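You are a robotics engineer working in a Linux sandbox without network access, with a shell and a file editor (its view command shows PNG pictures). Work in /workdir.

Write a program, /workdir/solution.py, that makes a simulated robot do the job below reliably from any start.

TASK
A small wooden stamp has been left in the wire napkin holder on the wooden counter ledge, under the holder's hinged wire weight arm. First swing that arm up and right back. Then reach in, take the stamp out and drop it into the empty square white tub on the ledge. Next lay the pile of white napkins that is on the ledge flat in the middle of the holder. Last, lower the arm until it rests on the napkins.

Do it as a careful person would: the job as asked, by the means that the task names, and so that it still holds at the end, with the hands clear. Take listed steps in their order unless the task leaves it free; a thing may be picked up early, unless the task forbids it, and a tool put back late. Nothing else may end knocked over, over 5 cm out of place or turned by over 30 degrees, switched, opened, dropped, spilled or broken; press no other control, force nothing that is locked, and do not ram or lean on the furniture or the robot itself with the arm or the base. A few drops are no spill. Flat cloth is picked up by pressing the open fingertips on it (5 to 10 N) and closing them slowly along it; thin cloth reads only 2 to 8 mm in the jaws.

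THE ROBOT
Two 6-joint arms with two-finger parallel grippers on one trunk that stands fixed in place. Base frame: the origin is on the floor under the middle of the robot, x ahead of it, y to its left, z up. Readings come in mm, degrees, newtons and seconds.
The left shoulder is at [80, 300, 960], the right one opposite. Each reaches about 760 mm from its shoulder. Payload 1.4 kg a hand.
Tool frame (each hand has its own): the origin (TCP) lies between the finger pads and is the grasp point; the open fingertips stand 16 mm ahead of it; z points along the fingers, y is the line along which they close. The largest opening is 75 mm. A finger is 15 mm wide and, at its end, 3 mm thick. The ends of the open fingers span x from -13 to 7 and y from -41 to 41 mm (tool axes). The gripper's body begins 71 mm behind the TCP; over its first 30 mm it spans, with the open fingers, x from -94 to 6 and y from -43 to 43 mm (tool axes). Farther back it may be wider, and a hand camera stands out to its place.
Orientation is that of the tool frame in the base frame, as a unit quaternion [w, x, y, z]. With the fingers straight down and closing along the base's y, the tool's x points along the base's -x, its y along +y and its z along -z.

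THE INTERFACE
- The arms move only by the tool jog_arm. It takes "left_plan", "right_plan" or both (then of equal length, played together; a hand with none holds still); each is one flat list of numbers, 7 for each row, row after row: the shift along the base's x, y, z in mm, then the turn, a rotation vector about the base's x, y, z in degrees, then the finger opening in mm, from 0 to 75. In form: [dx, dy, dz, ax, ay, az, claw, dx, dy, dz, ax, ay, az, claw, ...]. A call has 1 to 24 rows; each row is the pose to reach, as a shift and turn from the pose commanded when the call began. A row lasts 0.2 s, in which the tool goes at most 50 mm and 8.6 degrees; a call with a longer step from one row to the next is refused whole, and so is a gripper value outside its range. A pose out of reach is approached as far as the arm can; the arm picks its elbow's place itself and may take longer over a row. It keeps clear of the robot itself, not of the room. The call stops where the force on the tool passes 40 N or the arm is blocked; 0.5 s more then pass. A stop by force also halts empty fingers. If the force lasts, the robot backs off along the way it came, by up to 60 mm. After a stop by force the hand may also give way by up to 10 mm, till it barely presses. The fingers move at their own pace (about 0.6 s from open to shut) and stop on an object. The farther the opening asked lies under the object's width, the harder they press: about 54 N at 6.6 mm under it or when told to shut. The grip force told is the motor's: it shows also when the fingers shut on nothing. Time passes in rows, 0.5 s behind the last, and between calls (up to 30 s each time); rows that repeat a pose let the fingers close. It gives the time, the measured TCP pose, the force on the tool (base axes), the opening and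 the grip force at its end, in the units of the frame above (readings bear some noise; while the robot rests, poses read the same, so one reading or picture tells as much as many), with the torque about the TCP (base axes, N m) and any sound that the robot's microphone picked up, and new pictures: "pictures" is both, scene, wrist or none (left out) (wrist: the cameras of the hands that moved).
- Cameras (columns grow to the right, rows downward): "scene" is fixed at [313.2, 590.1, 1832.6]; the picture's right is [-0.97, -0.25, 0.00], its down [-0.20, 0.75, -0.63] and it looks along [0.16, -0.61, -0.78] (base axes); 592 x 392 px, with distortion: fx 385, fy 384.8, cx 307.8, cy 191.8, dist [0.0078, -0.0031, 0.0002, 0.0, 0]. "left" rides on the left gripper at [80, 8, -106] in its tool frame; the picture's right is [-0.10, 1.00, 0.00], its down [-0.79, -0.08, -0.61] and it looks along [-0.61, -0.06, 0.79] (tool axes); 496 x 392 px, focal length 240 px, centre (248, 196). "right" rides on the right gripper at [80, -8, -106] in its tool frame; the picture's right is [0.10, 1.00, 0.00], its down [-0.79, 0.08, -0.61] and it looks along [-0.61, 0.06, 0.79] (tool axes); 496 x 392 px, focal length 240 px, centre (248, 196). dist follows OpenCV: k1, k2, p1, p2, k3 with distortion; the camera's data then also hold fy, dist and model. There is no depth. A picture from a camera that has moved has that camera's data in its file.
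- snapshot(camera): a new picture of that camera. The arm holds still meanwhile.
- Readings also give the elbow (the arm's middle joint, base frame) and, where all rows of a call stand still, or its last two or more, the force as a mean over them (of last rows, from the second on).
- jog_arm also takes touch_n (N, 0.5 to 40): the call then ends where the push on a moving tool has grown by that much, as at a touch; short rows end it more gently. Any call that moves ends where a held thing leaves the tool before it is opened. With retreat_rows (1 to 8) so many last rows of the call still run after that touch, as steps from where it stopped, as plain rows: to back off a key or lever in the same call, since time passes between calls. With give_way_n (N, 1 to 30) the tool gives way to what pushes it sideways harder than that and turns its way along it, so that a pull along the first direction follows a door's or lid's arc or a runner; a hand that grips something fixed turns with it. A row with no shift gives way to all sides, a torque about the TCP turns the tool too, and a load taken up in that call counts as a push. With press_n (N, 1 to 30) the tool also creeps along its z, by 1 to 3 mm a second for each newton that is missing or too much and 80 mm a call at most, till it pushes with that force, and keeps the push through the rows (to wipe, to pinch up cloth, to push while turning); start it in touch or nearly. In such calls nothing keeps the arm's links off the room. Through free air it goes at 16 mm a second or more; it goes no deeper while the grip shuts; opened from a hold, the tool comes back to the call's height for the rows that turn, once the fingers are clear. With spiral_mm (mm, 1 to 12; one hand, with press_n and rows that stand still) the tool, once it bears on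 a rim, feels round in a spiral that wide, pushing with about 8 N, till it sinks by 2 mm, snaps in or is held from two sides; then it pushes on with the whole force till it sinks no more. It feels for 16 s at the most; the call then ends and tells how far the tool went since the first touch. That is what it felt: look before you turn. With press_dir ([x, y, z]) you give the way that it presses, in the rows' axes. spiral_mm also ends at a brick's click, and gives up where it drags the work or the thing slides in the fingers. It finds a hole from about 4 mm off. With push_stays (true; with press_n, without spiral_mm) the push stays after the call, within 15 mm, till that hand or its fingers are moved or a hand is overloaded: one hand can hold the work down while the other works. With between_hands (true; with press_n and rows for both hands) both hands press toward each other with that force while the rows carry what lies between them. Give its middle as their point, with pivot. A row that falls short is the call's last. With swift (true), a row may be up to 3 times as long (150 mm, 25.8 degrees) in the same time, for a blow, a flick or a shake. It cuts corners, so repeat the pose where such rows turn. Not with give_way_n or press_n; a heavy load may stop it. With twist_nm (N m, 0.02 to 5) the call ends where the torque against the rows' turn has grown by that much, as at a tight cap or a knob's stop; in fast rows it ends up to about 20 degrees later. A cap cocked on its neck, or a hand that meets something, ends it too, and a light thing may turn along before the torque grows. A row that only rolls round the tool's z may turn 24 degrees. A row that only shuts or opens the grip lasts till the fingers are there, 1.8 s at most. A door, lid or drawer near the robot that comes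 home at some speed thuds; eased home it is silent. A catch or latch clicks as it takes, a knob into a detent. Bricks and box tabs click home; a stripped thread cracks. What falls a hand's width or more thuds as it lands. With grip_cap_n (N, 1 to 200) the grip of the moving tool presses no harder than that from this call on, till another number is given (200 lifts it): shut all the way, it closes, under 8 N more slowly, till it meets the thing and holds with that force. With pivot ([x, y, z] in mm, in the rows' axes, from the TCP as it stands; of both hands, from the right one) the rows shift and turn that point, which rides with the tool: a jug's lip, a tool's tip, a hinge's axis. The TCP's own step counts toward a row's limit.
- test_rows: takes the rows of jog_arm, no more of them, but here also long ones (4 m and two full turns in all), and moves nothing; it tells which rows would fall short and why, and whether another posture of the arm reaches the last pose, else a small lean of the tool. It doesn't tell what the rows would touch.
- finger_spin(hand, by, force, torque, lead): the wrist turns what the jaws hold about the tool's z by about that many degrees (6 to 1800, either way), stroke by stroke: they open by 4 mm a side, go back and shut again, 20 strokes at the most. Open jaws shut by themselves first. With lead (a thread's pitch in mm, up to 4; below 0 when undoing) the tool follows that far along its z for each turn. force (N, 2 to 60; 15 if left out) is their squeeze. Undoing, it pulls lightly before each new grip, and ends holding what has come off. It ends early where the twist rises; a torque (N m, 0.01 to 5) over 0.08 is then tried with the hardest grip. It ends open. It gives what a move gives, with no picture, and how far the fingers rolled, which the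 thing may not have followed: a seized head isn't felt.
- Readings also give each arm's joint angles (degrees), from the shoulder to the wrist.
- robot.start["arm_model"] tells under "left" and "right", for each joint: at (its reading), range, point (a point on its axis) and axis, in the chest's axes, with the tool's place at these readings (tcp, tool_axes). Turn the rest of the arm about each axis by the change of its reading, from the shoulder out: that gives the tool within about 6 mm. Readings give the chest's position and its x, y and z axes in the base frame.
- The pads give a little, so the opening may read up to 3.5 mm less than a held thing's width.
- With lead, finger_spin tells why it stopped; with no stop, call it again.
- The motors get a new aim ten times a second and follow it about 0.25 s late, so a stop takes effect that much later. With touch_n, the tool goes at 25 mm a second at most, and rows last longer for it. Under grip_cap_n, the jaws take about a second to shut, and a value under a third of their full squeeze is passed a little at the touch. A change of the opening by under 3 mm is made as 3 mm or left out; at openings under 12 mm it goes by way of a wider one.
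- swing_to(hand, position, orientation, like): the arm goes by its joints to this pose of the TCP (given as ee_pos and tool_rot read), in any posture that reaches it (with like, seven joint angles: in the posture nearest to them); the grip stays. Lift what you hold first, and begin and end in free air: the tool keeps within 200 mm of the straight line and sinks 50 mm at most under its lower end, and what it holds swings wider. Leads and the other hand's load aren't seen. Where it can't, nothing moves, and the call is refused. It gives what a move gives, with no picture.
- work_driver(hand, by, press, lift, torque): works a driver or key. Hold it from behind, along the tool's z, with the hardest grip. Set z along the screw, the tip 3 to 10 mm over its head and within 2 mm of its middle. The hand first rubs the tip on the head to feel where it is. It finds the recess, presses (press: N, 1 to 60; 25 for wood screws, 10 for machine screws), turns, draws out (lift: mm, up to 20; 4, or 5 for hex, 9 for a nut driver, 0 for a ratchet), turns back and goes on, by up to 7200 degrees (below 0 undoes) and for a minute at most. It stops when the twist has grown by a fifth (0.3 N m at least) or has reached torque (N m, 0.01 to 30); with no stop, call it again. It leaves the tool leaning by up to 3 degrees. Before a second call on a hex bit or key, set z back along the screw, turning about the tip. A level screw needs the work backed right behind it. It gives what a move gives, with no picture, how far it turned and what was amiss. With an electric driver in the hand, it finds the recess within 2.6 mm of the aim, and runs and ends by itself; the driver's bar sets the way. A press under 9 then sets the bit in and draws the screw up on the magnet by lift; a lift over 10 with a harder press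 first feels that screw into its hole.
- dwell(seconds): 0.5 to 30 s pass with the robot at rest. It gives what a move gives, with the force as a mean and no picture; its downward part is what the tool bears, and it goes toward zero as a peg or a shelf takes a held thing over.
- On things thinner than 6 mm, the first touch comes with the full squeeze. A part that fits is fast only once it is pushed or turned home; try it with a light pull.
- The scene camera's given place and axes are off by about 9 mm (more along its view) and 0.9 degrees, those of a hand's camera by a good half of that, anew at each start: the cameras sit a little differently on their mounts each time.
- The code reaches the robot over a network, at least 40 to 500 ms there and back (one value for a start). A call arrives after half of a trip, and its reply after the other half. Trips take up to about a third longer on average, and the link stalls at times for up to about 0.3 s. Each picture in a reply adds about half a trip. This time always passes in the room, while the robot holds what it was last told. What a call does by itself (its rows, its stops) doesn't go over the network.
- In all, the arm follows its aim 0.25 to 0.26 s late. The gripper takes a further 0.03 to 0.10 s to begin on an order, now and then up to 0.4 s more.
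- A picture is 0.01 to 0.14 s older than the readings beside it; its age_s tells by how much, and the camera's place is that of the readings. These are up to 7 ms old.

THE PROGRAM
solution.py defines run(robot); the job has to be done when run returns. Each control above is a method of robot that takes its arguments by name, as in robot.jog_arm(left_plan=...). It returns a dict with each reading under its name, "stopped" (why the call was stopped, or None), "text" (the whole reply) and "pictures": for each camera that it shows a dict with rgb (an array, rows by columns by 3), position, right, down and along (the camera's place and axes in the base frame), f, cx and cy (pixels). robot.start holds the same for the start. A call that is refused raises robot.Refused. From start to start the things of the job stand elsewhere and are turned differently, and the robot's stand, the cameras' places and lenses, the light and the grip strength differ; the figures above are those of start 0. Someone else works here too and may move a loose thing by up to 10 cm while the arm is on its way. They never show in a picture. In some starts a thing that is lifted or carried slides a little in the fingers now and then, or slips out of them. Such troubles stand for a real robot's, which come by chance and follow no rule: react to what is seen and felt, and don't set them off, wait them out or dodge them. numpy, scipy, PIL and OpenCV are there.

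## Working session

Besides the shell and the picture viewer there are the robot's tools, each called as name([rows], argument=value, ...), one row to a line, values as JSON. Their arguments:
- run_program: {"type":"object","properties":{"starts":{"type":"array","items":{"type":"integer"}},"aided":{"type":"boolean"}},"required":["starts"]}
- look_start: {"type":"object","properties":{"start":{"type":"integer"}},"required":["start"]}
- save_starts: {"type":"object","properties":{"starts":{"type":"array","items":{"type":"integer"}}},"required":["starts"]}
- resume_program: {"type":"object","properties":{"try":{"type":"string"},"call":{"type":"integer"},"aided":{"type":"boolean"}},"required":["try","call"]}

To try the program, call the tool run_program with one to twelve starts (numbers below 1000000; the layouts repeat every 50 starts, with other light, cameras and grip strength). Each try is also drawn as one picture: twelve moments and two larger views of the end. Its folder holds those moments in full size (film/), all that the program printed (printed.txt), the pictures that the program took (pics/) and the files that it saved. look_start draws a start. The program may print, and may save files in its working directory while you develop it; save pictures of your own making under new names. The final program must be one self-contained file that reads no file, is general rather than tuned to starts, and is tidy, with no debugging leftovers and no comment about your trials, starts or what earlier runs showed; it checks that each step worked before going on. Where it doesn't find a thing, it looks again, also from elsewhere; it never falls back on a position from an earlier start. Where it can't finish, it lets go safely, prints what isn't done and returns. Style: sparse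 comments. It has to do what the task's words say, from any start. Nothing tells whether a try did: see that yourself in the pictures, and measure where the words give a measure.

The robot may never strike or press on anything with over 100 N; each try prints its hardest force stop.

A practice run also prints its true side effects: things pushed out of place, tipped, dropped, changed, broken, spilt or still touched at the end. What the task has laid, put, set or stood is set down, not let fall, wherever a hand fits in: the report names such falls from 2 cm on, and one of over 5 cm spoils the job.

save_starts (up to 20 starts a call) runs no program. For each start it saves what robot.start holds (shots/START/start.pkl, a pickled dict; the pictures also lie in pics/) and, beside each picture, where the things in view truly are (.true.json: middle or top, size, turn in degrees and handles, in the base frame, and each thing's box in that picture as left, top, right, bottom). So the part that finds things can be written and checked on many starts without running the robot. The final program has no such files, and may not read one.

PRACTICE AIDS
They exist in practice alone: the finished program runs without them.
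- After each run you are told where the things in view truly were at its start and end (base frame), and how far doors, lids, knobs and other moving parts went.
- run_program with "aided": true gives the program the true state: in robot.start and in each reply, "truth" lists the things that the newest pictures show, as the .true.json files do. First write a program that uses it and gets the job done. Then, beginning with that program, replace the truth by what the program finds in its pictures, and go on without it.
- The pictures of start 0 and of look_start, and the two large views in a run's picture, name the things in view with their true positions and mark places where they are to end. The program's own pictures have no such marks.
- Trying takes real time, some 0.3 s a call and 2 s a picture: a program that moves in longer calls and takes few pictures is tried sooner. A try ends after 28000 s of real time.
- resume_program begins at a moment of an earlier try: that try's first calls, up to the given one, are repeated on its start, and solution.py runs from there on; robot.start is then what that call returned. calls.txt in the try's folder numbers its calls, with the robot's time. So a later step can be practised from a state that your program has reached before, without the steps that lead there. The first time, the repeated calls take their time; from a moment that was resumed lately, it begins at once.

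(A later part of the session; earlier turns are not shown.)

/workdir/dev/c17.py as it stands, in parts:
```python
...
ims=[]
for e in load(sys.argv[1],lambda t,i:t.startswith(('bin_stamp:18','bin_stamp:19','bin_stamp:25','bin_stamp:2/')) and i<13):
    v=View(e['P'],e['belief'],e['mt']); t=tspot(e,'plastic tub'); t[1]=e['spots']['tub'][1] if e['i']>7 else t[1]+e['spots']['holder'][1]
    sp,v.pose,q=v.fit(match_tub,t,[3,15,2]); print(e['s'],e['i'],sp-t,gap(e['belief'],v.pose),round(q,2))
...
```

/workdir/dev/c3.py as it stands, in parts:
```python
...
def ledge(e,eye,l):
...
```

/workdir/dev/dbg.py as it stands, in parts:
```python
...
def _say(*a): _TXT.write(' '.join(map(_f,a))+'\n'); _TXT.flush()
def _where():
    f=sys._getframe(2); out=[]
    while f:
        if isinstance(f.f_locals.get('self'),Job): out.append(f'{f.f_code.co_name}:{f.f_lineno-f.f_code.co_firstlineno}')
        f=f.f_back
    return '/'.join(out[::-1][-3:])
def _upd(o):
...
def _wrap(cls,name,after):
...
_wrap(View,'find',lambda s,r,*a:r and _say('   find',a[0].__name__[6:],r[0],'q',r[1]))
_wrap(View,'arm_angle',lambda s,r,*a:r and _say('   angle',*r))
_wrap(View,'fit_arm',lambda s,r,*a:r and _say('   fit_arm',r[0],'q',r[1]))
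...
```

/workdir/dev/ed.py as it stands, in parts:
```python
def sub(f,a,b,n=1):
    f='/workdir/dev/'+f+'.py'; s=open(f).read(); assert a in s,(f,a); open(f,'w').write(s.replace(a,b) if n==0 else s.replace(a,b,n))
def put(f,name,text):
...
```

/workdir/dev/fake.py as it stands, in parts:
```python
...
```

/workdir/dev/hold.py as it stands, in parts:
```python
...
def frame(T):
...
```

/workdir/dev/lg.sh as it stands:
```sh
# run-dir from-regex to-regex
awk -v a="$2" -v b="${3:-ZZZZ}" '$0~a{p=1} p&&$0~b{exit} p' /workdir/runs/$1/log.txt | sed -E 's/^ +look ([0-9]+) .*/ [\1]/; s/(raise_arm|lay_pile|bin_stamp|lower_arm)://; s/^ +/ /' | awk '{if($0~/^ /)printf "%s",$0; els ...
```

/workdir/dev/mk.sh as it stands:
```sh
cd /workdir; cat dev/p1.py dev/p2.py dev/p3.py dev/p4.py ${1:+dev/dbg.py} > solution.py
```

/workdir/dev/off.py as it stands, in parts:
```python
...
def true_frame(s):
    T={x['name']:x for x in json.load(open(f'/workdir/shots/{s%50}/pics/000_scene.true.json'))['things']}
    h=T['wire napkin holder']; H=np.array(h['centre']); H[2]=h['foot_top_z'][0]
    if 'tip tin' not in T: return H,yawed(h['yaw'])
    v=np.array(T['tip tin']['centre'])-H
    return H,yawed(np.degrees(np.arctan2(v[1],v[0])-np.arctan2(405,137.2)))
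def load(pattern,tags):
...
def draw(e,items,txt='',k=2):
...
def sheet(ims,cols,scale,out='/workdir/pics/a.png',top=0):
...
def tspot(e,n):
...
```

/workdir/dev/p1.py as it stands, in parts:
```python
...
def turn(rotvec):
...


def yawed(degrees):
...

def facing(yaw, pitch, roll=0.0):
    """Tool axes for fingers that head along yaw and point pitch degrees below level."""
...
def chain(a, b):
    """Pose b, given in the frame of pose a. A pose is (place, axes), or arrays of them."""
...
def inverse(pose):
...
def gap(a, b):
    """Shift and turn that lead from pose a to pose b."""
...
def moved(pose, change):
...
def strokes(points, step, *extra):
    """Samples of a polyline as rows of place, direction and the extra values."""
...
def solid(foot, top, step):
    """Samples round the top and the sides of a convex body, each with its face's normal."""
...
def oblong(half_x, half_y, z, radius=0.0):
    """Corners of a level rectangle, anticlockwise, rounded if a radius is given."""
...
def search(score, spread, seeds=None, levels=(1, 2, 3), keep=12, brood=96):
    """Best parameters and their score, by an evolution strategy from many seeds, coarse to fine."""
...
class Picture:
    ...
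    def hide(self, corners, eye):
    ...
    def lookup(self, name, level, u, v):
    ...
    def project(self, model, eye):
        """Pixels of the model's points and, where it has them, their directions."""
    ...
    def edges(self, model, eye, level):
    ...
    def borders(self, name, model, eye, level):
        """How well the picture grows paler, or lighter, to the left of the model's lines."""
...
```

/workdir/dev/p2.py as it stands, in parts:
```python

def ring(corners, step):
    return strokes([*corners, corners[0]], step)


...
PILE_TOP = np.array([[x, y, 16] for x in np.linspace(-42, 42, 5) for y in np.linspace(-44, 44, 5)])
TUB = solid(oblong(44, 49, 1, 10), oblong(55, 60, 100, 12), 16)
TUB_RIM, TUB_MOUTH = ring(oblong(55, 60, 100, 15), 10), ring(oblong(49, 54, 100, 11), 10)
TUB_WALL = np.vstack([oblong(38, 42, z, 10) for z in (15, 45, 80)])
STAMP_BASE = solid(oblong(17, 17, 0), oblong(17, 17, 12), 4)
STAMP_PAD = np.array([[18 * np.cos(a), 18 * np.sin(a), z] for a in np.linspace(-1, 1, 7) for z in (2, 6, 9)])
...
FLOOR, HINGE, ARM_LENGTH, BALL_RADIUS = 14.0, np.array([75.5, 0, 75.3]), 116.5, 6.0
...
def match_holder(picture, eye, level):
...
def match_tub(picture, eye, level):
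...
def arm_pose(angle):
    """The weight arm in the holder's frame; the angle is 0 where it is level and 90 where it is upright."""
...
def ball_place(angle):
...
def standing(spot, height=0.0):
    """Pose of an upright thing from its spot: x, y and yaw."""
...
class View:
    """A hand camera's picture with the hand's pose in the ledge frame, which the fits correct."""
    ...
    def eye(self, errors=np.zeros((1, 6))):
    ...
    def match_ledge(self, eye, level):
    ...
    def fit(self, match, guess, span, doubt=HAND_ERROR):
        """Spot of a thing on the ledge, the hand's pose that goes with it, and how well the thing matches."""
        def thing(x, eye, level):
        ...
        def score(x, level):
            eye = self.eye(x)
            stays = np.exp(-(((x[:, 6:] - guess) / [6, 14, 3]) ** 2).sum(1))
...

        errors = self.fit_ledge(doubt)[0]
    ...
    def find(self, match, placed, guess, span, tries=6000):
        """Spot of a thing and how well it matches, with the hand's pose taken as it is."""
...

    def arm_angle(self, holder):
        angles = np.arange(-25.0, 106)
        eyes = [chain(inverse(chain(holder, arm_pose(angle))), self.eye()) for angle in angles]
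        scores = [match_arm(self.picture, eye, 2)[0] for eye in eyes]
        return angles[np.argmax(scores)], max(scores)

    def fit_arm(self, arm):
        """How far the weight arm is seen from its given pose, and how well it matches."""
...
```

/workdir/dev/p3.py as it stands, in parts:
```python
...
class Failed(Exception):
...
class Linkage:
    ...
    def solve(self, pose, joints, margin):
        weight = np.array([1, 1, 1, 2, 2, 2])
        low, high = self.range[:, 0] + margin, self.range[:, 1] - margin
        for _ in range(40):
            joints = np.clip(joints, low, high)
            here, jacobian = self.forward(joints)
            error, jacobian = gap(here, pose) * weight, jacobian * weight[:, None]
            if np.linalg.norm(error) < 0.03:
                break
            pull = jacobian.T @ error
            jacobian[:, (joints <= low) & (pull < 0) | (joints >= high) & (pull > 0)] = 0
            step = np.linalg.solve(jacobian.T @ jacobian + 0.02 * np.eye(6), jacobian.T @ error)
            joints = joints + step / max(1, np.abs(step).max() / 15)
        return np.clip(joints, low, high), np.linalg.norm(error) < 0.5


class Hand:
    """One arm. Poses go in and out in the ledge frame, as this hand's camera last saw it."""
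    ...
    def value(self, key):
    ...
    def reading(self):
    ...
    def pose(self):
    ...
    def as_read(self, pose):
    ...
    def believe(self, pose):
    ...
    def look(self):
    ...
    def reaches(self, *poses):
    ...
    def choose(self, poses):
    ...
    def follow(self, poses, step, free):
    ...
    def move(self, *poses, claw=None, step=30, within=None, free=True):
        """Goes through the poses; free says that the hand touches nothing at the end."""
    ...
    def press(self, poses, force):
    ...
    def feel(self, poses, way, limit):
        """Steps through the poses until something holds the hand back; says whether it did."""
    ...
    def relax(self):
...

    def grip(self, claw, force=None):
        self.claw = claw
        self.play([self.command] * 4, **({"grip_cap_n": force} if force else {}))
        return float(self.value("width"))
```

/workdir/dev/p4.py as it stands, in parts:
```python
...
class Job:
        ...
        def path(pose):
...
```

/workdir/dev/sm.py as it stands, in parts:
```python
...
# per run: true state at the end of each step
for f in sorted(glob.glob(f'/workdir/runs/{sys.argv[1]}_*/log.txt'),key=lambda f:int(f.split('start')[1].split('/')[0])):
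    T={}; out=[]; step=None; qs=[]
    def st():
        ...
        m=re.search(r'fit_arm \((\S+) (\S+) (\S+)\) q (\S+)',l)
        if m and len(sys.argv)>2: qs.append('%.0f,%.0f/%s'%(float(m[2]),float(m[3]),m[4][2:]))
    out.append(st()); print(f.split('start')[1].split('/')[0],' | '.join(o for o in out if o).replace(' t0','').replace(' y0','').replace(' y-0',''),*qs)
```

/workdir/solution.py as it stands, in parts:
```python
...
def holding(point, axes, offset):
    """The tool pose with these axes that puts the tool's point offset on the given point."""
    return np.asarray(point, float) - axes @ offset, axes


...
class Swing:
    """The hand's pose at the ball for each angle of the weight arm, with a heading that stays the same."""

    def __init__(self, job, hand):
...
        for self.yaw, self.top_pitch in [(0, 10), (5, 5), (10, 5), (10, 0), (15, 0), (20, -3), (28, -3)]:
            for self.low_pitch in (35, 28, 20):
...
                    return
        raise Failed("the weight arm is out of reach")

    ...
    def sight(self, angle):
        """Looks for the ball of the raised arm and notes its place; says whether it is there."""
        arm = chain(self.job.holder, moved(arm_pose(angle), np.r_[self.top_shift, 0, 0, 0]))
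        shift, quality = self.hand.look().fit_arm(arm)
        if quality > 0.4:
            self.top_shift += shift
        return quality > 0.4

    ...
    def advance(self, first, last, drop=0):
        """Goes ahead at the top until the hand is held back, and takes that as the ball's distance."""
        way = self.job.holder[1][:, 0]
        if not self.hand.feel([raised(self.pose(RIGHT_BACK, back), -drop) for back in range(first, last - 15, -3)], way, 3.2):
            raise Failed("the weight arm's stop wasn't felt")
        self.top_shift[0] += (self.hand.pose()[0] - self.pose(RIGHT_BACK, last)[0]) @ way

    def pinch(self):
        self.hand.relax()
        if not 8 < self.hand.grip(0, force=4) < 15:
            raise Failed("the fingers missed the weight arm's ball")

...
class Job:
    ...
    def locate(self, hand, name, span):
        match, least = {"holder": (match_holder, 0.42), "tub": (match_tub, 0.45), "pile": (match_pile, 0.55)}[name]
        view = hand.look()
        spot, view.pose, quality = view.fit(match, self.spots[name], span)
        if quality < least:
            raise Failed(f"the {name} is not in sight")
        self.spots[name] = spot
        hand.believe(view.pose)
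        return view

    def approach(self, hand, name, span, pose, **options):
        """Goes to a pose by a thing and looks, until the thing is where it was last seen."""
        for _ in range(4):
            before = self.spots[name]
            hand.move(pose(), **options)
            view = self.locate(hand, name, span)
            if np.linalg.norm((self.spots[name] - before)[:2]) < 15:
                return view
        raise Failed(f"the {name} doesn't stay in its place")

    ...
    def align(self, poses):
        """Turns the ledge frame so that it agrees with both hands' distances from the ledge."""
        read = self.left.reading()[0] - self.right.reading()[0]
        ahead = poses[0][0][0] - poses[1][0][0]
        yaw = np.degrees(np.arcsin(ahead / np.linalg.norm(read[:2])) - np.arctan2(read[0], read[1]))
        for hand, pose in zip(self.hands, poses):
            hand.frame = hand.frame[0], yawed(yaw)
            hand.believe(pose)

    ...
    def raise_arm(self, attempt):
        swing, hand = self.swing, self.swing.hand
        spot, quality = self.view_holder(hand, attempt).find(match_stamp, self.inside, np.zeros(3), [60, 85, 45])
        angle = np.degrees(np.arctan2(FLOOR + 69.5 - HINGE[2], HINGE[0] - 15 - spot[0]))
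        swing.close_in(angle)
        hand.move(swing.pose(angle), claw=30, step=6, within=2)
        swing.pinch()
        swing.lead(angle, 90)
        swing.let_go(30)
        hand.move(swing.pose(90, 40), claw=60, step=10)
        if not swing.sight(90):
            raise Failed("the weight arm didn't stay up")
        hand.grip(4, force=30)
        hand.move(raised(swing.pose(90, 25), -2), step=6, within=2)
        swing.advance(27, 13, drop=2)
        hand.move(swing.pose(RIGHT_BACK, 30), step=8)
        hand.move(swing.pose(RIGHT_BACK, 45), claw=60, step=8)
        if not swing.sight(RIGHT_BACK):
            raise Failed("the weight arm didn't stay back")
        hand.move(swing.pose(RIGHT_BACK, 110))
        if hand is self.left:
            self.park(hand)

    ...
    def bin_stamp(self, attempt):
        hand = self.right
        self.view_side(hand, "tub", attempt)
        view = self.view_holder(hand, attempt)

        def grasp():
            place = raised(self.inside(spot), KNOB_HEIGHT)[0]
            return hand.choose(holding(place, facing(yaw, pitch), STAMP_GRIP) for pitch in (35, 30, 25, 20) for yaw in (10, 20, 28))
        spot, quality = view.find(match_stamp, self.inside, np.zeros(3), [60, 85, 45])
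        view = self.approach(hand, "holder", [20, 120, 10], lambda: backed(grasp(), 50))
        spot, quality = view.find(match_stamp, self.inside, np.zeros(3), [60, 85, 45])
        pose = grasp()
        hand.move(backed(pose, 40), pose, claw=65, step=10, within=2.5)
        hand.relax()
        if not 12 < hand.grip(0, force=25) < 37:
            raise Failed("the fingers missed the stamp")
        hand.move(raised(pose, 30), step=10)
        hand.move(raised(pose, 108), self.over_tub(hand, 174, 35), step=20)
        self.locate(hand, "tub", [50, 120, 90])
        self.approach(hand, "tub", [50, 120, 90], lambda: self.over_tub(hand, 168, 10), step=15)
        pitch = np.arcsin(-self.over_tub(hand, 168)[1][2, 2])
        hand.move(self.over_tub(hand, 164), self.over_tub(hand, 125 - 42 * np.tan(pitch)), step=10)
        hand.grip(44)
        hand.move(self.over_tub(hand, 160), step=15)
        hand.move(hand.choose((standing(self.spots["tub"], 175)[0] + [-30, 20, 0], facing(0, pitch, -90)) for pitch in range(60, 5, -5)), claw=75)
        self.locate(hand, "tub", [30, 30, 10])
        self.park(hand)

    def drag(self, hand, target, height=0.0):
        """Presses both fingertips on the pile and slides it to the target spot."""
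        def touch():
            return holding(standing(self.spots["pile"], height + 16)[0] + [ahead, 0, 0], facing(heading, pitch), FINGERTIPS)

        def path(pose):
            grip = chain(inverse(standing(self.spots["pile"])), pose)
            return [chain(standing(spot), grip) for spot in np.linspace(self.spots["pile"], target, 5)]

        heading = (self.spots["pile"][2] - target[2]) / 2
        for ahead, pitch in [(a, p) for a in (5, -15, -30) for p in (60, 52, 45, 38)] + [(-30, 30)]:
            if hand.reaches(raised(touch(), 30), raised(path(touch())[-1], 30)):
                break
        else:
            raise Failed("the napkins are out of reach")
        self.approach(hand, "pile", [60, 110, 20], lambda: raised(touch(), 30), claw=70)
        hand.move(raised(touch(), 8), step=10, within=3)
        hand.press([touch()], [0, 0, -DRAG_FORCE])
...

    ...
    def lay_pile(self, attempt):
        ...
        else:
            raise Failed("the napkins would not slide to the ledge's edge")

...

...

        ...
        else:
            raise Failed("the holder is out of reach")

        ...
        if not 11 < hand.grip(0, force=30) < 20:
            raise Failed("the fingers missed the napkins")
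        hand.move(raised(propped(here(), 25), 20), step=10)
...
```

View /workdir/pics/a.png

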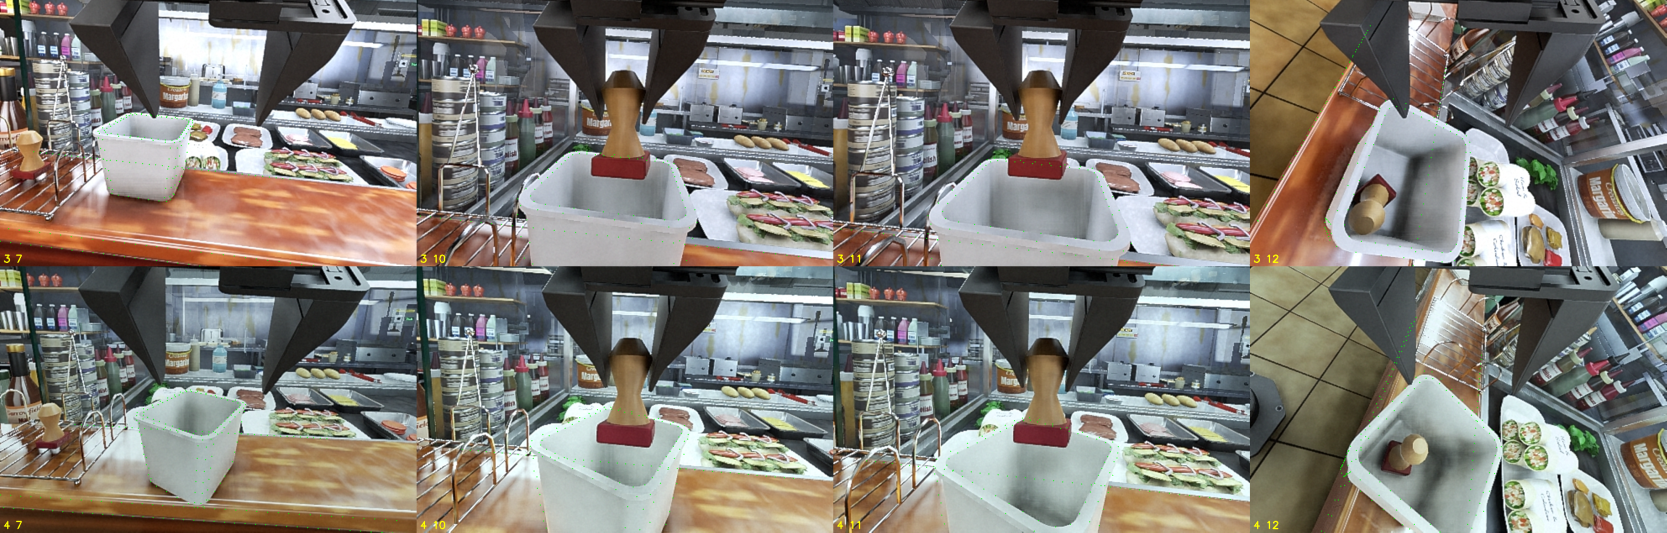

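```bash
cd /workdir && for s in 3 4 8 2; do sh dev/lg.sh 015_start$s bin_stamp:19 'bin_stamp:26' | sed 's/lag ([^)]*)//'; done; cat > dev/c18.py <<'EOF'
from off import *
from multiprocessing import Pool
cv2.setNumThreads(1)
D=load('015*',lambda t,i:t.startswith(('bin_stamp:18','bin_stamp:2/')) and i<13)
D=[e for e in D if e['s']!=1]
def one(i):
    e=D[i]; v=View(e['P'],e['belief'],e['mt']); T=tspot(e,'plastic tub'); H=tspot(e,'wire napkin holder'); dy=e['spots']['holder'][1]-H[1]
    v.pose=v.pose[0]-[0,dy,0],v.pose[1]; doubt=np.array([9,9,9,3,3,3.])
    x,q=search(lambda x,l:match_holder(v.picture,chain(inverse(standing(H)),v.eye(x)),l)+match_tub(v.picture,chain(inverse(standing(T)),v.eye(x)),l)*0.3+v.match_ledge(v.eye(x),l)-0.002*((x/doubt)**2).sum(1),doubt)
    v.pose=moved(v.pose,x); eye=chain(inverse(standing(T)),v.eye())
    best=max((v.picture.edges(ring(oblong(55+d,60+d,100+h,15),5),eye,3)[0]+v.picture.borders('paler',ring(oblong(55+d,60+d,100+h,15),5),eye,3)[0],d,h) for d in range(-4,8) for h in range(-6,8))
    b2=max((-v.picture.borders('lighter',ring(oblong(49+d,54+d,100+h,11),5),eye,3)[0],d,h) for d in range(-5,6) for h in range(-6,8))
    sp,q2=v.find(match_tub,standing,T,[10,10,3],500)
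    return e['s'],e['i'],round(q,2),best[1:],b2[1:],sp-T
with Pool(2) as p:
    for r in p.map(one,range(len(D))): print(*r)
EOF
OMP_NUM_THREADS=1 python dev/c18.py
```

```text
R 19/approach:4 (11.5 -203 168) p42  w29.8 [11] fit tub (24 -204 -2.3) err (-0.8 -0.0 0.0 -0.0 0.2 0.0) q 0.63 TRUE stamp (22 -188 89) y-9 t10
R 21 (31 -203 94) p44  w29.8 TRUE stamp (-0.0 -223 42) y-29 t37 tub (18.4 -195 50) y-2 t0
R 22 (31 -203 94) p44  w43.8
R 23 (34 -205 148) p40  w43.8
R 24 (-4.6 -184 175) p50  w74.6 [12] fit tub (15.5 -214 -2.2) err (-1.3 0.0 -4.0 -1.1 0.2 -1.9) q 0.84


R 19/approach:4 (-40 -235 167) p45  w30.0 [11] fit tub (-28 -232 64) err (-1.0 -0.0 0.2 0.3 0.0 0.3) q 0.52 TRUE stamp (-36 -248 72) y-8 t12
R 21 (-24 -232 79) p45  w30.0 TRUE stamp (-46 -253 38) y2 t0 tub (-35 -259 50) y-112 t0
R 22 (-23 -232 80) p45  w43.8
R 23 (-23 -232 162) p44  w43.8
R 24 (-60 -212 174) p51  w75.0 [12] fit tub (-28 -243 67) err (4.9 0.0 -5.6 1.9 7.0 1.8) q 0.87


R 19/approach:4 (13.2 -188 169) p33  w30.0 [11] fit tub (26 -182 -8.4) err (6.4 -0.0 -5.2 0.2 0.5 1.1) q 0.57 TRUE stamp (14.1 -224 90) y-9 t8
R 21 (29 -182 99) p39  w30.0 TRUE stamp (8.0 -234 38) y-19 t0 tub (21 -229 50) y-7 t0
R 22 (29 -181 101) p39  w44.0
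R 23 (33 -183 157) p29  w44.0
R 24 (-3.0 -162 173) p40  w75.1 [12] fit tub (24 -190 -6.3) err (-6.4 -0.0 2.9 -3.6 0.2 -4.1) q 0.84


R 19/approach:4 (-14.4 -265 167) p45  w30.1 [11] fit tub (1.0 -266 34) err (1.7 -0.0 -0.9 -1.3 0.5 -2.1) q 0.56 TRUE stamp (-0.7 -267 62) y-5 t4
R 21 (5.6 -267 78) p45  w30.1 TRUE stamp (-2.7 -269 38) y-4 t0 tub (2.3 -257 50) y127 t0
R 22 (6.6 -266 81) p45  w44.2
R 23 (5.7 -266 162) p44  w44.2
R 24 (-30 -247 173) p51  w75.0 [12] fit tub (-7.3 -263 37) err (-13.0 0.0 6.9 -0.4 9.2 2.6) q 0.72

2 7 1.17 (6, 2) (2, 1) [-1.3 -0.5 -0.5]
2 10 0.62 (3, 2) (1, 1) [-0.6 -0.1 -0. ]
3 7 1.07 (1, 3) (3, 0) [-0.6 -3.9  0.9]
3 10 0.55 (6, 1) (3, 2) [0.5 5.5 0.1]
4 7 1.25 (6, -1) (5, -1) [-3.5 -4.3  0.9]
4 10 0.77 (1, 1) (5, -1) [-8.  -2.7  0.7]
5 7 1.13 (3, 1) (1, 1) [-0.9  0.5  0.2]
5 10 0.57 (0, 0) (0, 0) [-1.8  5.5  0. ]
6 7 1.12 (7, 2) (3, 1) [-3.8 -2.6 -0.2]
6 10 0.44 (1, 0) (0, 0) [-0.2  0.3  1.6]
7 7 0.98 (2, 0) (1, 0) [ 0.7 -6.1 -1.7]
7 10 0.54 (0, 0) (0, 0) [ 0.  -0.3 -0.4]
8 7 1.28 (6, 1) (3, 0) [-1.  -4.9  0.7]
8 10 0.21 (-3, 1) (0, 0) [ 3.3 -0.1  3.3]
```

```bash
cd /workdir && cat > dev/c19.py <<'EOF'
from off import *
ims=[]
for e in load('015_start[38]',lambda t,i:i in(7,12)):
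    v=View(e['P'],e['belief'],e['mt']); T=tspot(e,'plastic tub'); H=tspot(e,'wire napkin holder'); dy=e['spots']['holder'][1]-(H[1] if e['i']==7 else 0)
    v.pose=v.pose[0]-[0,dy,0],v.pose[1]; doubt=np.array([9,9,9,3,3,3.])
    x,q=search(lambda x,l:match_holder(v.picture,chain(inverse(standing(H)),v.eye(x)),l)+match_tub(v.picture,chain(inverse(standing(T)),v.eye(x)),l)*0.5+v.match_ledge(v.eye(x),l)-0.002*((x/doubt)**2).sum(1),doubt)
    v.pose=moved(v.pose,x); eye=chain(inverse(standing(T)),v.eye()); u,w=v.picture.project(TUB[:,:3],eye); k=5
    im=draw(e,[(solid(oblong(44, 49, 1, 10), oblong(55, 60, 100, 12), 3),eye),(ring(oblong(49, 54, 100, 11), 3),eye)],k=k)
    c=np.array([392-(w.max()+w.min())/2,496-(u.max()+u.min())/2])*k; r=int(max(np.ptp(u),np.ptp(w))*k*0.58)
    ims.append(cv2.resize(cv2.getRectSubPix(im,(2*r,2*r),(c[1],c[0])),(480,480),interpolation=cv2.INTER_AREA))
    print(e['truth']['plastic tub']['size'])
sheet(ims[:3],3,1.0)
EOF
OMP_NUM_THREADS=1 python dev/c19.py
```

```text
[110.0, 120.0, 100.0]
[110.0, 120.0, 100.0]
[110.0, 120.0, 100.0]
[110.0, 120.0, 100.0]
```

View /workdir/pics/a.png

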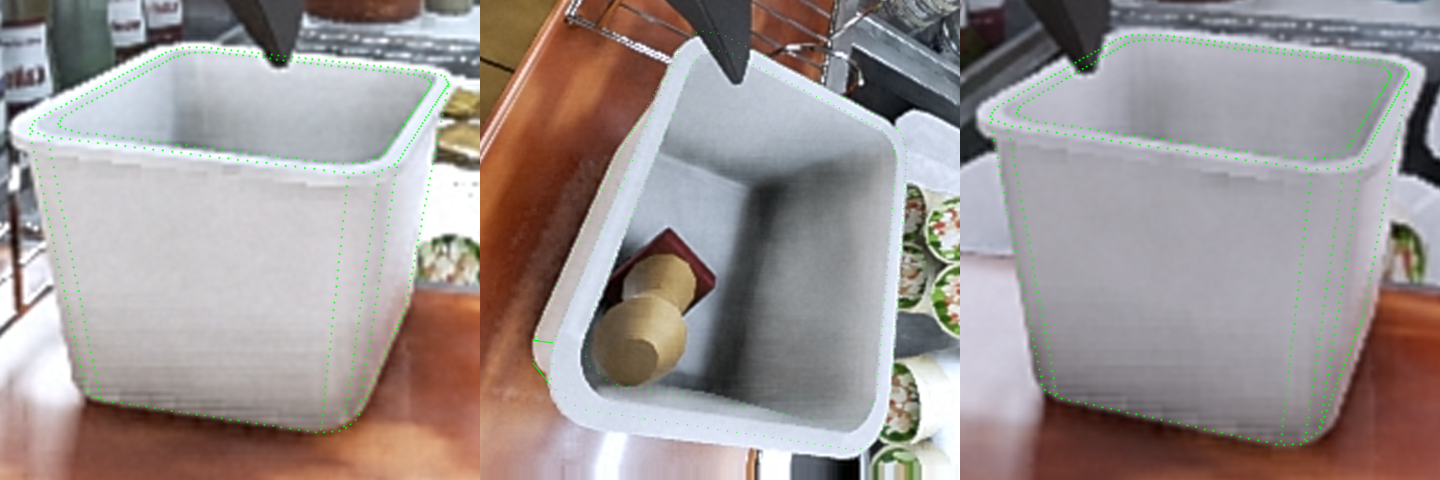

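```bash
cd /workdir && cat > dev/c20.py <<'EOF'
from off import *
from multiprocessing import Pool
cv2.setNumThreads(1)
D=[e for e in load('015*',lambda t,i:t.startswith(('bin_stamp:18','bin_stamp:19','bin_stamp:25','bin_stamp:2/')) and i<13) if e['s']!=1 and (e['s'],e['i'])!=(7,12)]
def one(i):
    e=D[i]; v=View(e['P'],e['belief'],e['mt']); T=tspot(e,'plastic tub'); g=e['spots']['tub']
    if e['i'] in(10,11): v.picture.hide(np.array([[x,y,z] for x,z in[(-15,-10),(45,5),(25,50)] for y in(-20,20)]),e['mt'])
    sp,ps,q=v.fit(match_tub,g,[50,150,90]); d=sp-T; d[2]=(d[2]+45)%90-45; d[1]=sp[1]-g[1]
    return e['i'],np.r_[d,gap(e['belief'],ps)[[0,2]],q*100]
with Pool(2) as p: R=p.map(one,range(len(D)))
for i in(7,10,11,12):
    a=np.array([r[1] for r in R if r[0]==i]); print(i,'mean',a.mean(0),'sd',a.std(0),'q',np.sort(a[:,-1]).round())
EOF
OMP_NUM_THREADS=1 python dev/c20.py; python - <<'EOF'
import sys; sys.path.insert(0,'/workdir/dev')
from ed import *
sub('p2','''TUB = solid(oblong(44, 49, 1, 10), oblong(55, 60, 100, 12), 16)
TUB_RIM, TUB_MOUTH = ring(oblong(55, 60, 100, 15), 10), ring(oblong(49, 54, 100, 11), 10)
''','''TUB_BODY = solid(oblong(45, 50, 1, 10), oblong(55, 60, 97, 13), 16)
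TUB = np.vstack([TUB_BODY[TUB_BODY[:, 2] < 95], np.insert(ring(oblong(59, 64, 100, 17), 16), [6] * 3, [0, 0, 1], 1)])
TUB_RIM, TUB_MOUTH = ring(oblong(59, 64, 100, 17), 10), ring(oblong(52, 57, 100, 11), 10)
''')
EOF
OMP_NUM_THREADS=1 python dev/c20.py;  python - <<'EOF'
import sys; sys.path.insert(0,'/workdir/dev')
from ed import *
sub('p2','''np.insert(ring(oblong(59, 64, 100, 17), 16), [6] * 3, [0, 0, 1], 1)''','''solid(oblong(59, 64, 97, 17), oblong(59, 64, 100, 17), 16)''')
EOF
OMP_NUM_THREADS=1 python dev/c20.py
```

```text
7 mean [-2.6 22.1 -0.3  0.8 -0.3 83.9] sd [ 1.6 36.   0.5  5.3  2.5  4.7] q [80. 80. 81. 81. 84. 88. 93.]
10 mean [  7.  -14.   -0.9   3.9  -3.6  56.3] sd [23.9 35.5  2.3  5.9  3.7  3.9] q [50. 54. 55. 56. 57. 60. 62.]
11 mean [  6.8 -12.9   3.6   0.8  -2.4  53.4] sd [25.7 34.4  8.9  2.6  3.5  5.6] q [43. 48. 54. 55. 56. 59. 60.]
12 mean [-1.4 -5.4 -0.4 -2.9 -2.7 88.9] sd [3.  5.6 1.  3.6 3.3 4.2] q [84. 84. 87. 89. 93. 95.]
7 mean [-2.  25.4 -0.2 -0.8 -2.6 94.7] sd [ 0.8 38.5  0.4  5.5  3.4  6.4] q [ 88.  90.  90.  90.  99. 100. 106.]
10 mean [-0.9  1.3 -0.5 -2.8 -0.  61.3] sd [2.3 3.8 1.2 5.3 1.  5.1] q [55. 56. 57. 62. 65. 67. 68.]
11 mean [-2.4  3.   0.  -7.3  3.2 55.2] sd [0.7 3.2 0.4 2.6 2.5 5.2] q [45. 51. 56. 56. 58. 59. 61.]
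12 mean [ 1.3 -1.1 -0.2 -6.4  5.3 95.4] sd [4.7 6.5 1.1 5.3 2.9 6.7] q [ 88.  89.  90.  99. 101. 105.]
7 mean [-2.1 25.2 -0.1 -0.9 -2.4 89.6] sd [ 0.8 38.5  0.2  5.5  3.5  5.6] q [85. 85. 85. 85. 92. 96. 99.]
10 mean [-2.   1.8  0.  -4.1  0.2 59.5] sd [0.9 3.8 0.5 6.1 1.1 4.6] q [54. 54. 55. 61. 63. 64. 66.]
11 mean [-1.5  2.9 -0.3 -6.6  3.2 54. ] sd [2.5 3.  1.  3.7 2.5 5.7] q [43. 51. 52. 54. 54. 60. 62.]
12 mean [ 1.4 -0.9 -0.3 -6.6  5.4 89.3] sd [4.7 6.5 1.1 5.2 3.  4.7] q [84. 85. 87. 91. 93. 97.]
```

```bash
cd /workdir && python - <<'EOF'
import sys; sys.path.insert(0,'/workdir/dev')
from ed import *
sub('p2','''solid(oblong(59, 64, 97, 17), oblong(59, 64, 100, 17), 16)''','''ring(oblong(59, 64, 100, 17), 16, 0, 0, 1)''')
sub('p2','''def ring(corners, step):
    return strokes([*corners, corners[0]], step)''','''def ring(corners, step, *extra):
    return strokes([*corners, corners[0]], step, *extra)''')
sub('p2','''            return thing(x, eye, level) + self.match_ledge(eye, level) + 0.05 * stays - 0.004 * ((x[:, :6] / doubt) ** 2).sum(1)
''','''            unlikely = 0.004 * ((x[:, :6] / doubt) ** 2).sum(1) + 0.05 * np.maximum(np.abs(x[:, 6]) - 78, 0)
            return thing(x, eye, level) + self.match_ledge(eye, level) + 0.05 * stays - unlikely
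''')
sub('p2','''    def arm_angle(self''','''    def coloured_share(self, tub):
        """How much of the tub's mouth shows something that isn't white."""
        eye = chain(inverse(tub), self.eye())
        return float((self.picture.lookup("white", 3, *self.picture.project(TUB_OPENING, eye)) < -0.3).mean())

    def arm_angle(self''')
sub('p2','STAMP_BASE =','TUB_OPENING = np.array([[x, y, 100] for x in range(-48, 49, 2) for y in range(-48, 49, 2)])\nSTAMP_BASE =')
sub('p3','weight = np.array([1, 1, 1, 2, 2, 2])','weight = np.array([1, 1, 1, 0.6, 0.6, 0.6])')
sub('p3','''    def grip(self''','''    def holds(self):
        return self.claw == 0 and self.value("width") > 8

    def grip(self''')
sub('dbg',"_wrap(View,'arm_angle'","_wrap(View,'coloured_share',lambda s,r,*a:_say('   share',r))\n_wrap(View,'arm_angle'")
sub('dbg',"out[::-1][-3:]","out[::-1][:3]")
EOF
cat > dev/p4.py <<'EOF'


BALL_GRIP = np.array([-1.5, 0, 11])
STAMP_GRIP = np.array([-3, 0, 0])
FINGERTIPS = np.array([5, 0, 15])
RIGHT_BACK = 96.5
KNOB_HEIGHT = 52
CARRY_HEIGHT = 178
PILE_BITE = 22
DRAG_FORCE = 5.0
THINGS = {"holder": (match_holder, 0.42), "tub": (match_tub, 0.45), "pile": (match_pile, 0.55)}


def holding(point, axes, offset):
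    """The tool pose with these axes that puts the tool's point offset on the given point."""
    return np.asarray(point, float) - axes @ offset, axes


def backed(pose, distance):
    return pose[0] - distance * pose[1][:, 2], pose[1]


def raised(pose, height):
    return pose[0] + [0, 0, height], pose[1]


def square(angle):
    return (angle + 45) % 90 - 45


class Swing:
    """The hand's pose at the ball for each angle of the weight arm, with a heading that stays the same."""

    def __init__(self, job, hand):
        self.job, self.hand, self.top_shift = job, hand, np.array([0, 0, 4.0])
        for self.yaw, self.top_pitch in [(0, 10), (5, 5), (10, 5), (10, 0), (15, 0), (20, -3), (28, -3)]:
            for self.low_pitch in (35, 28, 20):
                if hand.reaches(*map(self.pose, (98, 60, 30, 0, -20))):
                    return
        raise Failed("the weight arm is out of reach")

    def pose(self, angle, back=0.0):
        axes = facing(-self.yaw * self.hand.side, np.interp(angle, [0, 90], [self.low_pitch, self.top_pitch]))
        ball = ball_place(angle) + self.top_shift * np.interp(angle, [10, 80], [0, 1])
        return backed(chain(self.job.holder, holding(ball, axes, BALL_GRIP)), back)

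    def sight(self, angle):
        """Looks for the ball of the raised arm and notes its place; says whether it is there."""
        arm = chain(self.job.holder, moved(arm_pose(angle), np.r_[self.top_shift, 0, 0, 0]))
        shift, quality = self.hand.look().fit_arm(arm)
        if quality > 0.41:
            self.top_shift += shift
        return quality > 0.41

    def is_up(self, angle):
        for back, aside in [(42, 0), (35, 12), (50, -12)]:
            place, axes = self.pose(angle, back)
            self.hand.move((place + [0, aside, 0], axes), claw=60, step=15)
            if self.sight(angle):
                return True
        return False

    def close_in(self, angle):
        self.job.approach(self.hand, "holder", [20, 120, 10], lambda: self.pose(angle, 40), claw=60)
        self.job.approach(self.hand, "holder", [10, 10, 4], lambda: self.pose(angle, 20), claw=45, step=10)

    def advance(self, first, last, drop=0):
        """Goes ahead at the top until the hand is held back, and takes that as the ball's distance."""
        way = self.job.holder[1][:, 0]
        if not self.hand.feel([raised(self.pose(RIGHT_BACK, back), -drop) for back in range(first, last - 20, -3)], way, 3.2):
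            raise Failed("the weight arm's stop wasn't felt")
        self.top_shift[0] += (self.hand.pose()[0] - self.pose(RIGHT_BACK, last)[0]) @ way

    def pinch(self):
        self.hand.relax()
        if not 8 < self.hand.grip(0, force=4) < 15:
            self.let_go(30)
            raise Failed("the fingers missed the weight arm's ball")

    def lead(self, start, end, back=0.0):
        angles = np.linspace(start, end, int(abs(end - start) / 4) + 2)
        self.hand.move(*(self.pose(angle, back) for angle in angles), step=12, free=False)

    def let_go(self, back):
        self.hand.relax()
        self.hand.grip(35)
        self.hand.move(backed(self.hand.pose(), back), step=12)


class Scoop:
    """Poses of a hand with one finger under the pile's near edge, for a pile that lies flat on base."""

    def __init__(self, hand, floor):
        self.hand = hand
        for self.tilt in (28, 23, 33):
            for self.heading in (0, -10, -20):
                if hand.reaches(self.propped(floor, self.tilt), raised(self.propped(floor, 12), 100)):
                    return
        raise Failed("the holder is out of reach")

    def pose(self, base, fingertip, tilt, opening):
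        axes = turn([0, tilt, 0]) @ facing(self.heading, 0, 90)
        return chain(base, holding(fingertip, axes, [0, -opening / 2, 16]))

    def propped(self, base, tilt):
        """Holding the pile tilted about its far edge."""
        return self.pose(base, [51, 0, 0] + turn([0, tilt, 0]) @ [PILE_BITE - 102, 0, 0], tilt, 16)

    def aloft(self, base):
        return raised(self.propped(base, 12), 112 - base[0][2])

    def take(self, base):
        hand = self.hand
        hand.move(self.pose(base, [-72, 0, 10], 25, 60), self.pose(base, [-68, 0, -18], 25, 60), claw=60, step=15, within=3)
        hand.move(self.pose(base, [PILE_BITE - 51, 0, -18], 25, 60), step=8, free=False)
        hand.move(self.propped(base, 25), step=6, free=False)
        if not 10 < hand.grip(0, force=30) < 20:
            hand.grip(60)
            hand.move(self.pose(base, [PILE_BITE - 51, 0, -18], 25, 60), self.pose(base, [-72, 0, -18], 25, 60), step=8)
            raise Failed("the fingers missed the napkins")
        hand.move(raised(self.propped(base, 25), 15), step=10)

    def lay(self, base):
        hand, tilt = self.hand, self.tilt
        hand.move(self.aloft(base), raised(self.propped(base, tilt), 25), step=12)
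        hand.move(raised(self.propped(base, tilt), 8), step=8, free=False)
        hand.move(self.propped(base, tilt), step=4, free=False)
        hand.grip(50)
        hand.move(self.pose(base, [PILE_BITE - 53, 0, 9], tilt, 50), step=5, free=False)
        hand.move(self.pose(base, [-59, 0, 9], tilt, 50), step=5, free=False)
        hand.move(self.pose(base, [-90, 0, 40], tilt, 50), self.pose(base, [-120, 30, 110], tilt, 50), step=15)


class Job:
    def __init__(self, robot):
        self.left, self.right = self.hands = Hand(robot, "left"), Hand(robot, "right")
        self.spots = {}
        self.swing = self.scoop = self.put_back = None
        self.stamp_pitch = 45

    @property
    def holder(self):
        return standing(self.spots["holder"])

    def inside(self, spots):
        return chain(self.holder, standing(spots, FLOOR))

    def locate(self, hand, name, span):
        match, least = THINGS[name]
        view = hand.look()
        spot, view.pose, quality = view.fit(match, self.spots[name], span)
        if quality < least:
            raise Failed(f"the {name} is not in sight")
        self.spots[name] = spot
        hand.believe(view.pose)
        return view

    def approach(self, hand, name, span, pose, **options):
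        """Goes to a pose by a thing and looks, until the thing is where it was last seen."""
        for _ in range(4):
            before = self.spots[name]
            hand.move(pose(), **options)
            view = self.locate(hand, name, span)
            if np.linalg.norm((self.spots[name] - before)[:2]) < 15:
                return view
        raise Failed(f"the {name} doesn't stay in its place")

    def view_holder(self, hand, attempt=0):
        x, y, z, yaw = [(-115, 45, 135, 18), (-120, 90, 140, 32), (-130, 10, 135, 5)][attempt % 3]
        place = np.array([x, y * hand.side, z])
        hand.move(hand.choose(chain(self.holder, (place, facing(-yaw * hand.side, pitch))) for pitch in range(48, 20, -3)), claw=75)
        return self.locate(hand, "holder", [20, 120, 10])

    def view_side(self, hand, name, attempt=0):
        y = self.spots["holder"][1] + hand.side * (280, 200, 380)[attempt % 3]
        hand.move(hand.choose((np.array([-140, y, CARRY_HEIGHT]), facing(0, pitch)) for pitch in range(50, 20, -5)))
        self.spots[name] = np.array([0, y, 0])
        return self.locate(hand, name, [70, 200, 180 if name == "pile" else 90])

    def park(self, hand):
        hand.claw = 75
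        hand.follow([(np.array([330, 300 * hand.side, 1135.0]), facing(0, 50))], 40, True)

    def survey(self, attempt):
        fits = []
        x, share, yaw = [(390, 0.6, 28), (370, 0.8, 35), (380, 0.5, 15)][attempt % 3]
        for hand in self.hands:
            y = 300 * hand.side
            way_up = [(np.array([285, y, 1000]), facing(0, 85)), (np.array([300, y, 1115]), facing(0, 62))]
            way_up = [pose for pose in way_up if pose[0][2] > hand.reading()[0][2]]
            hand.follow([*way_up, (np.array([x, share * y, 1135]), facing(-yaw * hand.side, 48))], 40, True)
        for hand in self.hands:
            hand.frame = np.array([560.0, 0, 955]), np.eye(3)
            fits.append(hand.look().fit(match_holder, np.zeros(3), [10, 220, 4], np.array([35, 0.2, 12, 3, 3, 5])))
        self.spots["holder"], _, quality = max(fits, key=lambda fit: fit[2])
        if quality < THINGS["holder"][1]:
            raise Failed("the holder is not in sight")
        self.align([fit[1] for fit in fits])
        nearer, other = self.hands if self.left.as_read(self.holder)[0][1] > 0 else self.hands[::-1]
        self.swing = Swing(self, nearer)
        self.park(other)

    def align(self, poses):
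        """Turns the ledge frame so that it agrees with both hands' distances from the ledge."""
        read = self.left.reading()[0] - self.right.reading()[0]
        ahead = poses[0][0][0] - poses[1][0][0]
        yaw = np.degrees(np.arcsin(ahead / np.linalg.norm(read[:2])) - np.arctan2(read[0], read[1]))
        for hand, pose in zip(self.hands, poses):
            hand.frame = hand.frame[0], yawed(yaw)
            hand.believe(pose)

    def raise_arm(self, attempt):
        swing, hand = self.swing, self.swing.hand
        view = self.view_holder(hand, attempt)
        if not (attempt and swing.is_up(90)):
            spot, quality = view.find(match_stamp, self.inside, np.zeros(3), [60, 85, 45])
            if quality > 0.4 and abs(spot[1]) < 20:
                angle = np.degrees(np.arctan2(FLOOR + 69.5 - HINGE[2], HINGE[0] - 15 - spot[0]))
            else:
                angle = self.view_holder(hand, 1).arm_angle(self.holder)[0]
            swing.close_in(angle)
            hand.move(swing.pose(angle, (0, -4, -2, -6)[attempt % 4]), claw=30, step=6, within=2)
            swing.pinch()
            swing.lead(angle, 90)
            swing.let_go(30)
            if not swing.is_up(90):
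                raise Failed("the weight arm didn't stay up")
        hand.grip(4, force=30)
        hand.move(raised(swing.pose(90, 23), -2), step=6, within=2)
        swing.advance(25, 13, drop=2)
        hand.move(swing.pose(RIGHT_BACK, 30), step=8)
        if not swing.is_up(RIGHT_BACK):
            raise Failed("the weight arm didn't stay back")
        hand.move(swing.pose(RIGHT_BACK, 110))
        if hand is self.left:
            self.park(hand)

    def carrying(self, place):
        pitches = range(self.stamp_pitch, 0, -3)
        return self.right.choose(holding(place, facing(yaw, pitch), STAMP_GRIP) for pitch in pitches for yaw in (5, 15, -10, 30))

    def take_stamp(self, attempt):
        hand = self.right

        def grasp(view):
            spot, quality = view.find(match_stamp, self.inside, np.zeros(3), [60, 85, 45])
            if quality < 0.4:
                raise Failed("the stamp is not in sight")
            knob = raised(self.inside(spot), KNOB_HEIGHT)[0]
            return hand.choose(holding(knob, facing(yaw, pitch), STAMP_GRIP) for pitch in range(42, 15, -4) for yaw in (10, 20, 28))

        pose = grasp(self.view_holder(hand, attempt))
        hand.move(backed(pose, 50))
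        pose = grasp(self.locate(hand, "holder", [20, 120, 10]))
        hand.move(backed(pose, 40), pose, claw=65, step=10, within=3.5)
        hand.relax()
        if not 12 < hand.grip(0, force=25) < 37:
            hand.grip(65)
            raise Failed("the fingers missed the stamp")
        self.stamp_pitch = round(np.degrees(np.arcsin(-pose[1][2, 2])))
        above = self.carrying([pose[0][0] - 15, pose[0][1], CARRY_HEIGHT])
        self.put_back = lambda: (hand.move(above, pose, step=15), hand.grip(65))
        hand.move(self.carrying(raised(pose, 25)[0]), step=10)
        hand.move(above, step=20, within=6)

    def drop_stamp(self):
        hand = self.right

        def over_tub(height, back=0):
            x, y, _ = self.spots["tub"]
            return self.carrying([max(x - back, min(x, -50)), y, height])

        self.approach(hand, "tub", [50, 120, 90], lambda: over_tub(CARRY_HEIGHT, 35), step=20)
        pitch = np.arcsin(-over_tub(100)[1][2, 2])
        hand.move(over_tub(168), over_tub(125 - 42 * np.tan(pitch)), step=10)
        hand.relax()
        hand.grip(float(hand.value("width")) + 10)
        hand.move(over_tub(160), step=15)

    def stamp_in_tub(self):
        hand = self.right

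        def pose():
            place = standing(self.spots["tub"], 175)[0] + [-25, 25, 0]
            return hand.choose((place, facing(yaw, pitch, -90)) for pitch in range(60, 5, -5) for yaw in (0, 15))
        return self.approach(hand, "tub", [40, 100, 20], pose, claw=75).coloured_share(standing(self.spots["tub"])) > 0.02

    def bin_stamp(self, attempt):
        hand = self.right
        self.view_side(hand, "tub", attempt)
        if hand.holds() or not (attempt and self.stamp_in_tub()):
            if not hand.holds():
                self.take_stamp(attempt)
            self.drop_stamp()
            if not self.stamp_in_tub():
                raise Failed("the stamp is not in the tub")
        self.park(hand)

    def drag(self, target, height=0.0):
        """Presses both fingertips on the pile and slides it to the target spot."""
        hand = self.left

        def touch():
            return holding(standing(self.spots["pile"], height + 16)[0] + [ahead, 0, 0], facing(heading, pitch), FINGERTIPS)

        def path(pose):
            grip = chain(inverse(standing(self.spots["pile"])), pose)
            return [chain(standing(spot), grip) for spot in np.linspace(self.spots["pile"], target, 5)]

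        start = self.spots["pile"]
        heading = (start[2] - target[2]) / 2
        for ahead, pitch in [(a, p) for a in (5, -15, -30) for p in (60, 52, 45, 38)] + [(-30, 30)]:
            if hand.reaches(raised(touch(), 30), raised(path(touch())[-1], 30)):
                break
        else:
            raise Failed("the napkins are out of reach")
        hand.move(raised(touch(), 30), claw=70)
        if not height:
            self.locate(hand, "pile", [60, 110, 20])
            if np.abs(self.spots["pile"] - start).max() > 15:
                return
        hand.move(raised(touch(), 8), step=10, within=3)
        hand.press([touch()], [0, 0, -DRAG_FORCE])
        way = (target - self.spots["pile"]) * [1, 1, 0]
        hand.press(path((hand.pose()[0], touch()[1])), DRAG_FORCE * (0.55 * way / np.linalg.norm(way) - [0, 0, 1]))
        self.spots["pile"] = target
        hand.relax()
        hand.shift([0, 0, 30], step=8)

    def slide_to_edge(self):
        """Squares the pile up and slides it until it overhangs enough to get a finger under it."""
        def viewpoint():
            place = standing(self.spots["pile"], 90)[0] - [45, 0, 0]
            return self.left.choose((place, facing(0, pitch)) for pitch in range(58, 20, -4))

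        lane = self.spots["holder"][1] + 260
        for _ in range(7):
            self.approach(self.left, "pile", [60, 110, 180], viewpoint, claw=75)
            x, y, yaw = self.spots["pile"]
            skew = square(yaw)
            if abs(x + 59) < 4 and abs(skew) < 12:
                return
            if abs(skew) > 20 or abs(skew) > 10 and x < -45:
                self.drag(np.array([-35, lane + np.copysign(45, lane - y), yaw - 1.1 * skew]))
            else:
                self.drag(np.array([-59, np.clip(y, lane - 20, lane + 40), yaw - 1.1 * skew]))
        raise Failed("the napkins would not slide to the ledge's edge")

    def take_pile(self):
        hand = self.left
        scoop = self.scoop = Scoop(hand, raised(self.holder, FLOOR))

        def base():
            return standing([*self.spots["pile"][:2], square(self.spots["pile"][2])])

        hand.move(scoop.pose(base(), [-85, 0, 35], 30, 75))
        self.locate(hand, "pile", [30, 110, 10])
        if self.spots["pile"][0] > -52:
            raise Failed("the napkins don't overhang the ledge")
        scoop.take(base())
        middle = standing([-10, self.spots["pile"][1], 0])
        self.put_back = lambda: scoop.lay(middle)
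        hand.move(raised(scoop.propped(middle, 18), 25), scoop.aloft(middle), step=15)

    def pile_in_holder(self, attempt):
        view = self.view_holder(self.left, attempt)
        view.arm_angle(self.holder)
        spot, quality = view.find(match_pile, self.inside, np.zeros(3), [50, 50, 180])
        return spot if quality > 0.55 else None

    def lay_pile(self, attempt):
        hand = self.left
        if not hand.holds() and self.pile_in_holder(attempt + 1) is None:
            self.view_side(hand, "pile", attempt)
            self.slide_to_edge()
            self.take_pile()
        if hand.holds():
            self.approach(hand, "holder", [20, 120, 10], lambda: self.scoop.aloft(self.inside([-6, 20 * attempt, 0])), step=20)
            self.scoop.lay(self.inside([-6, 0, 0]))
        for _ in range(3):
            spot = self.pile_in_holder(attempt)
            if spot is None:
                raise Failed("the napkins don't lie flat in the holder")
            if np.linalg.norm(spot[:2]) < 11:
                break
            self.spots["pile"] = np.r_[self.inside(spot)[0][:2], self.spots["holder"][2]]
            self.drag(self.spots["holder"], FLOOR)
        if hand is not self.swing.hand:
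            self.park(hand)

    def arm_rests(self):
        for attempt in (1, 0):
            angle, quality = self.view_holder(self.swing.hand, attempt).arm_angle(self.holder)
            if -24 < angle < -13:
                return True
        return False

    def lower_arm(self, attempt):
        swing, hand = self.swing, self.swing.hand
        self.view_holder(hand, attempt)
        swing.close_in(10)
        hand.move(swing.pose(RIGHT_BACK, 100))
        if swing.is_up(RIGHT_BACK):
            hand.move(swing.pose(RIGHT_BACK, 22), claw=45, step=8, within=2)
            swing.sight(RIGHT_BACK)
            swing.advance(14, 3)
            swing.pinch()
            swing.lead(RIGHT_BACK, -10, 3)
            hand.feel([swing.pose(angle, 3) for angle in np.arange(-12, -27, -1.2)], [0, 0, -1], 3)
            swing.let_go(40)
        if not self.arm_rests():
            raise Failed("the weight arm doesn't rest on the napkins")
        self.park(hand)

    def withdraw(self):
        """Takes empty hands away from the ledge, and lifts a loaded one clear."""
        for hand in self.hands:
            if "holder" in self.spots and hand.pose()[0][0] > -190:
                if not hand.holds():
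                    hand.move(backed(hand.pose(), 40), step=12)
                place, axes = hand.pose()
                hand.move((np.r_[place[:2], max(place[2], CARRY_HEIGHT)], axes), step=20)
                if not hand.holds():
                    self.park(hand)


def run(robot):
    job = Job(robot)
    for step in (job.survey, job.raise_arm, job.bin_stamp, job.lay_pile, job.lower_arm):
        for attempt in range(3):
            try:
                step(attempt)
                break
            except Failed as trouble:
                print(trouble)
                job.withdraw()
        else:
            return
EOF
sh dev/mk.sh d; python - <<'EOF'
import sys; sys.path.insert(0,'/workdir/dev')
from ed import *
sub('sm',"""        if m and len(sys.argv)>2: qs.append('%.0f,%.0f/%s'%(float(m[2]),float(m[3]),m[4][2:]))
""","""        m=re.search(r'angle (\\S+)\\.00 (\\S+)',l)
        if m and len(sys.argv)>2: qs.append('A%s/%s'%(m[1],m[2][2:]))
        m=re.search(r'share (\\S+)',l)
        if m and len(sys.argv)>2: qs.append('sh'+m[1][2:])
        m=re.search(r'(fit_arm|fit \\w+|find \\w+) .* q (\\S+)',l)
        if m: Q.setdefault((m[1],tag),[]).append(round(100*float(m[2])))
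        m=re.search(r'look \\d+ . (\\S+)',l)
        if m: tag=re.sub(r'/(approach|locate|view_holder|view_side):\\d+','',m[1])
""")
sub('sm','for f in sorted','Q={}\nfor f in sorted')
open('/workdir/dev/sm.py','a').write("""if len(sys.argv)>3:
    for k,v in Q.items(): v=sorted(v); print(*k,len(v),v[:3],v[len(v)//2],v[-1])
""")
EOF
OMP_NUM_THREADS=1 timeout 200 python dev/fake.py | tail -3
```

```text
R withdraw:7 (-27 -14.6 217) p9 lag (0.5 -0.1 -0.4) w60.0
R withdraw:9/park:2 (-232 -300 184) p50 lag (1.6 -0.2 -3.6) w75.0
```

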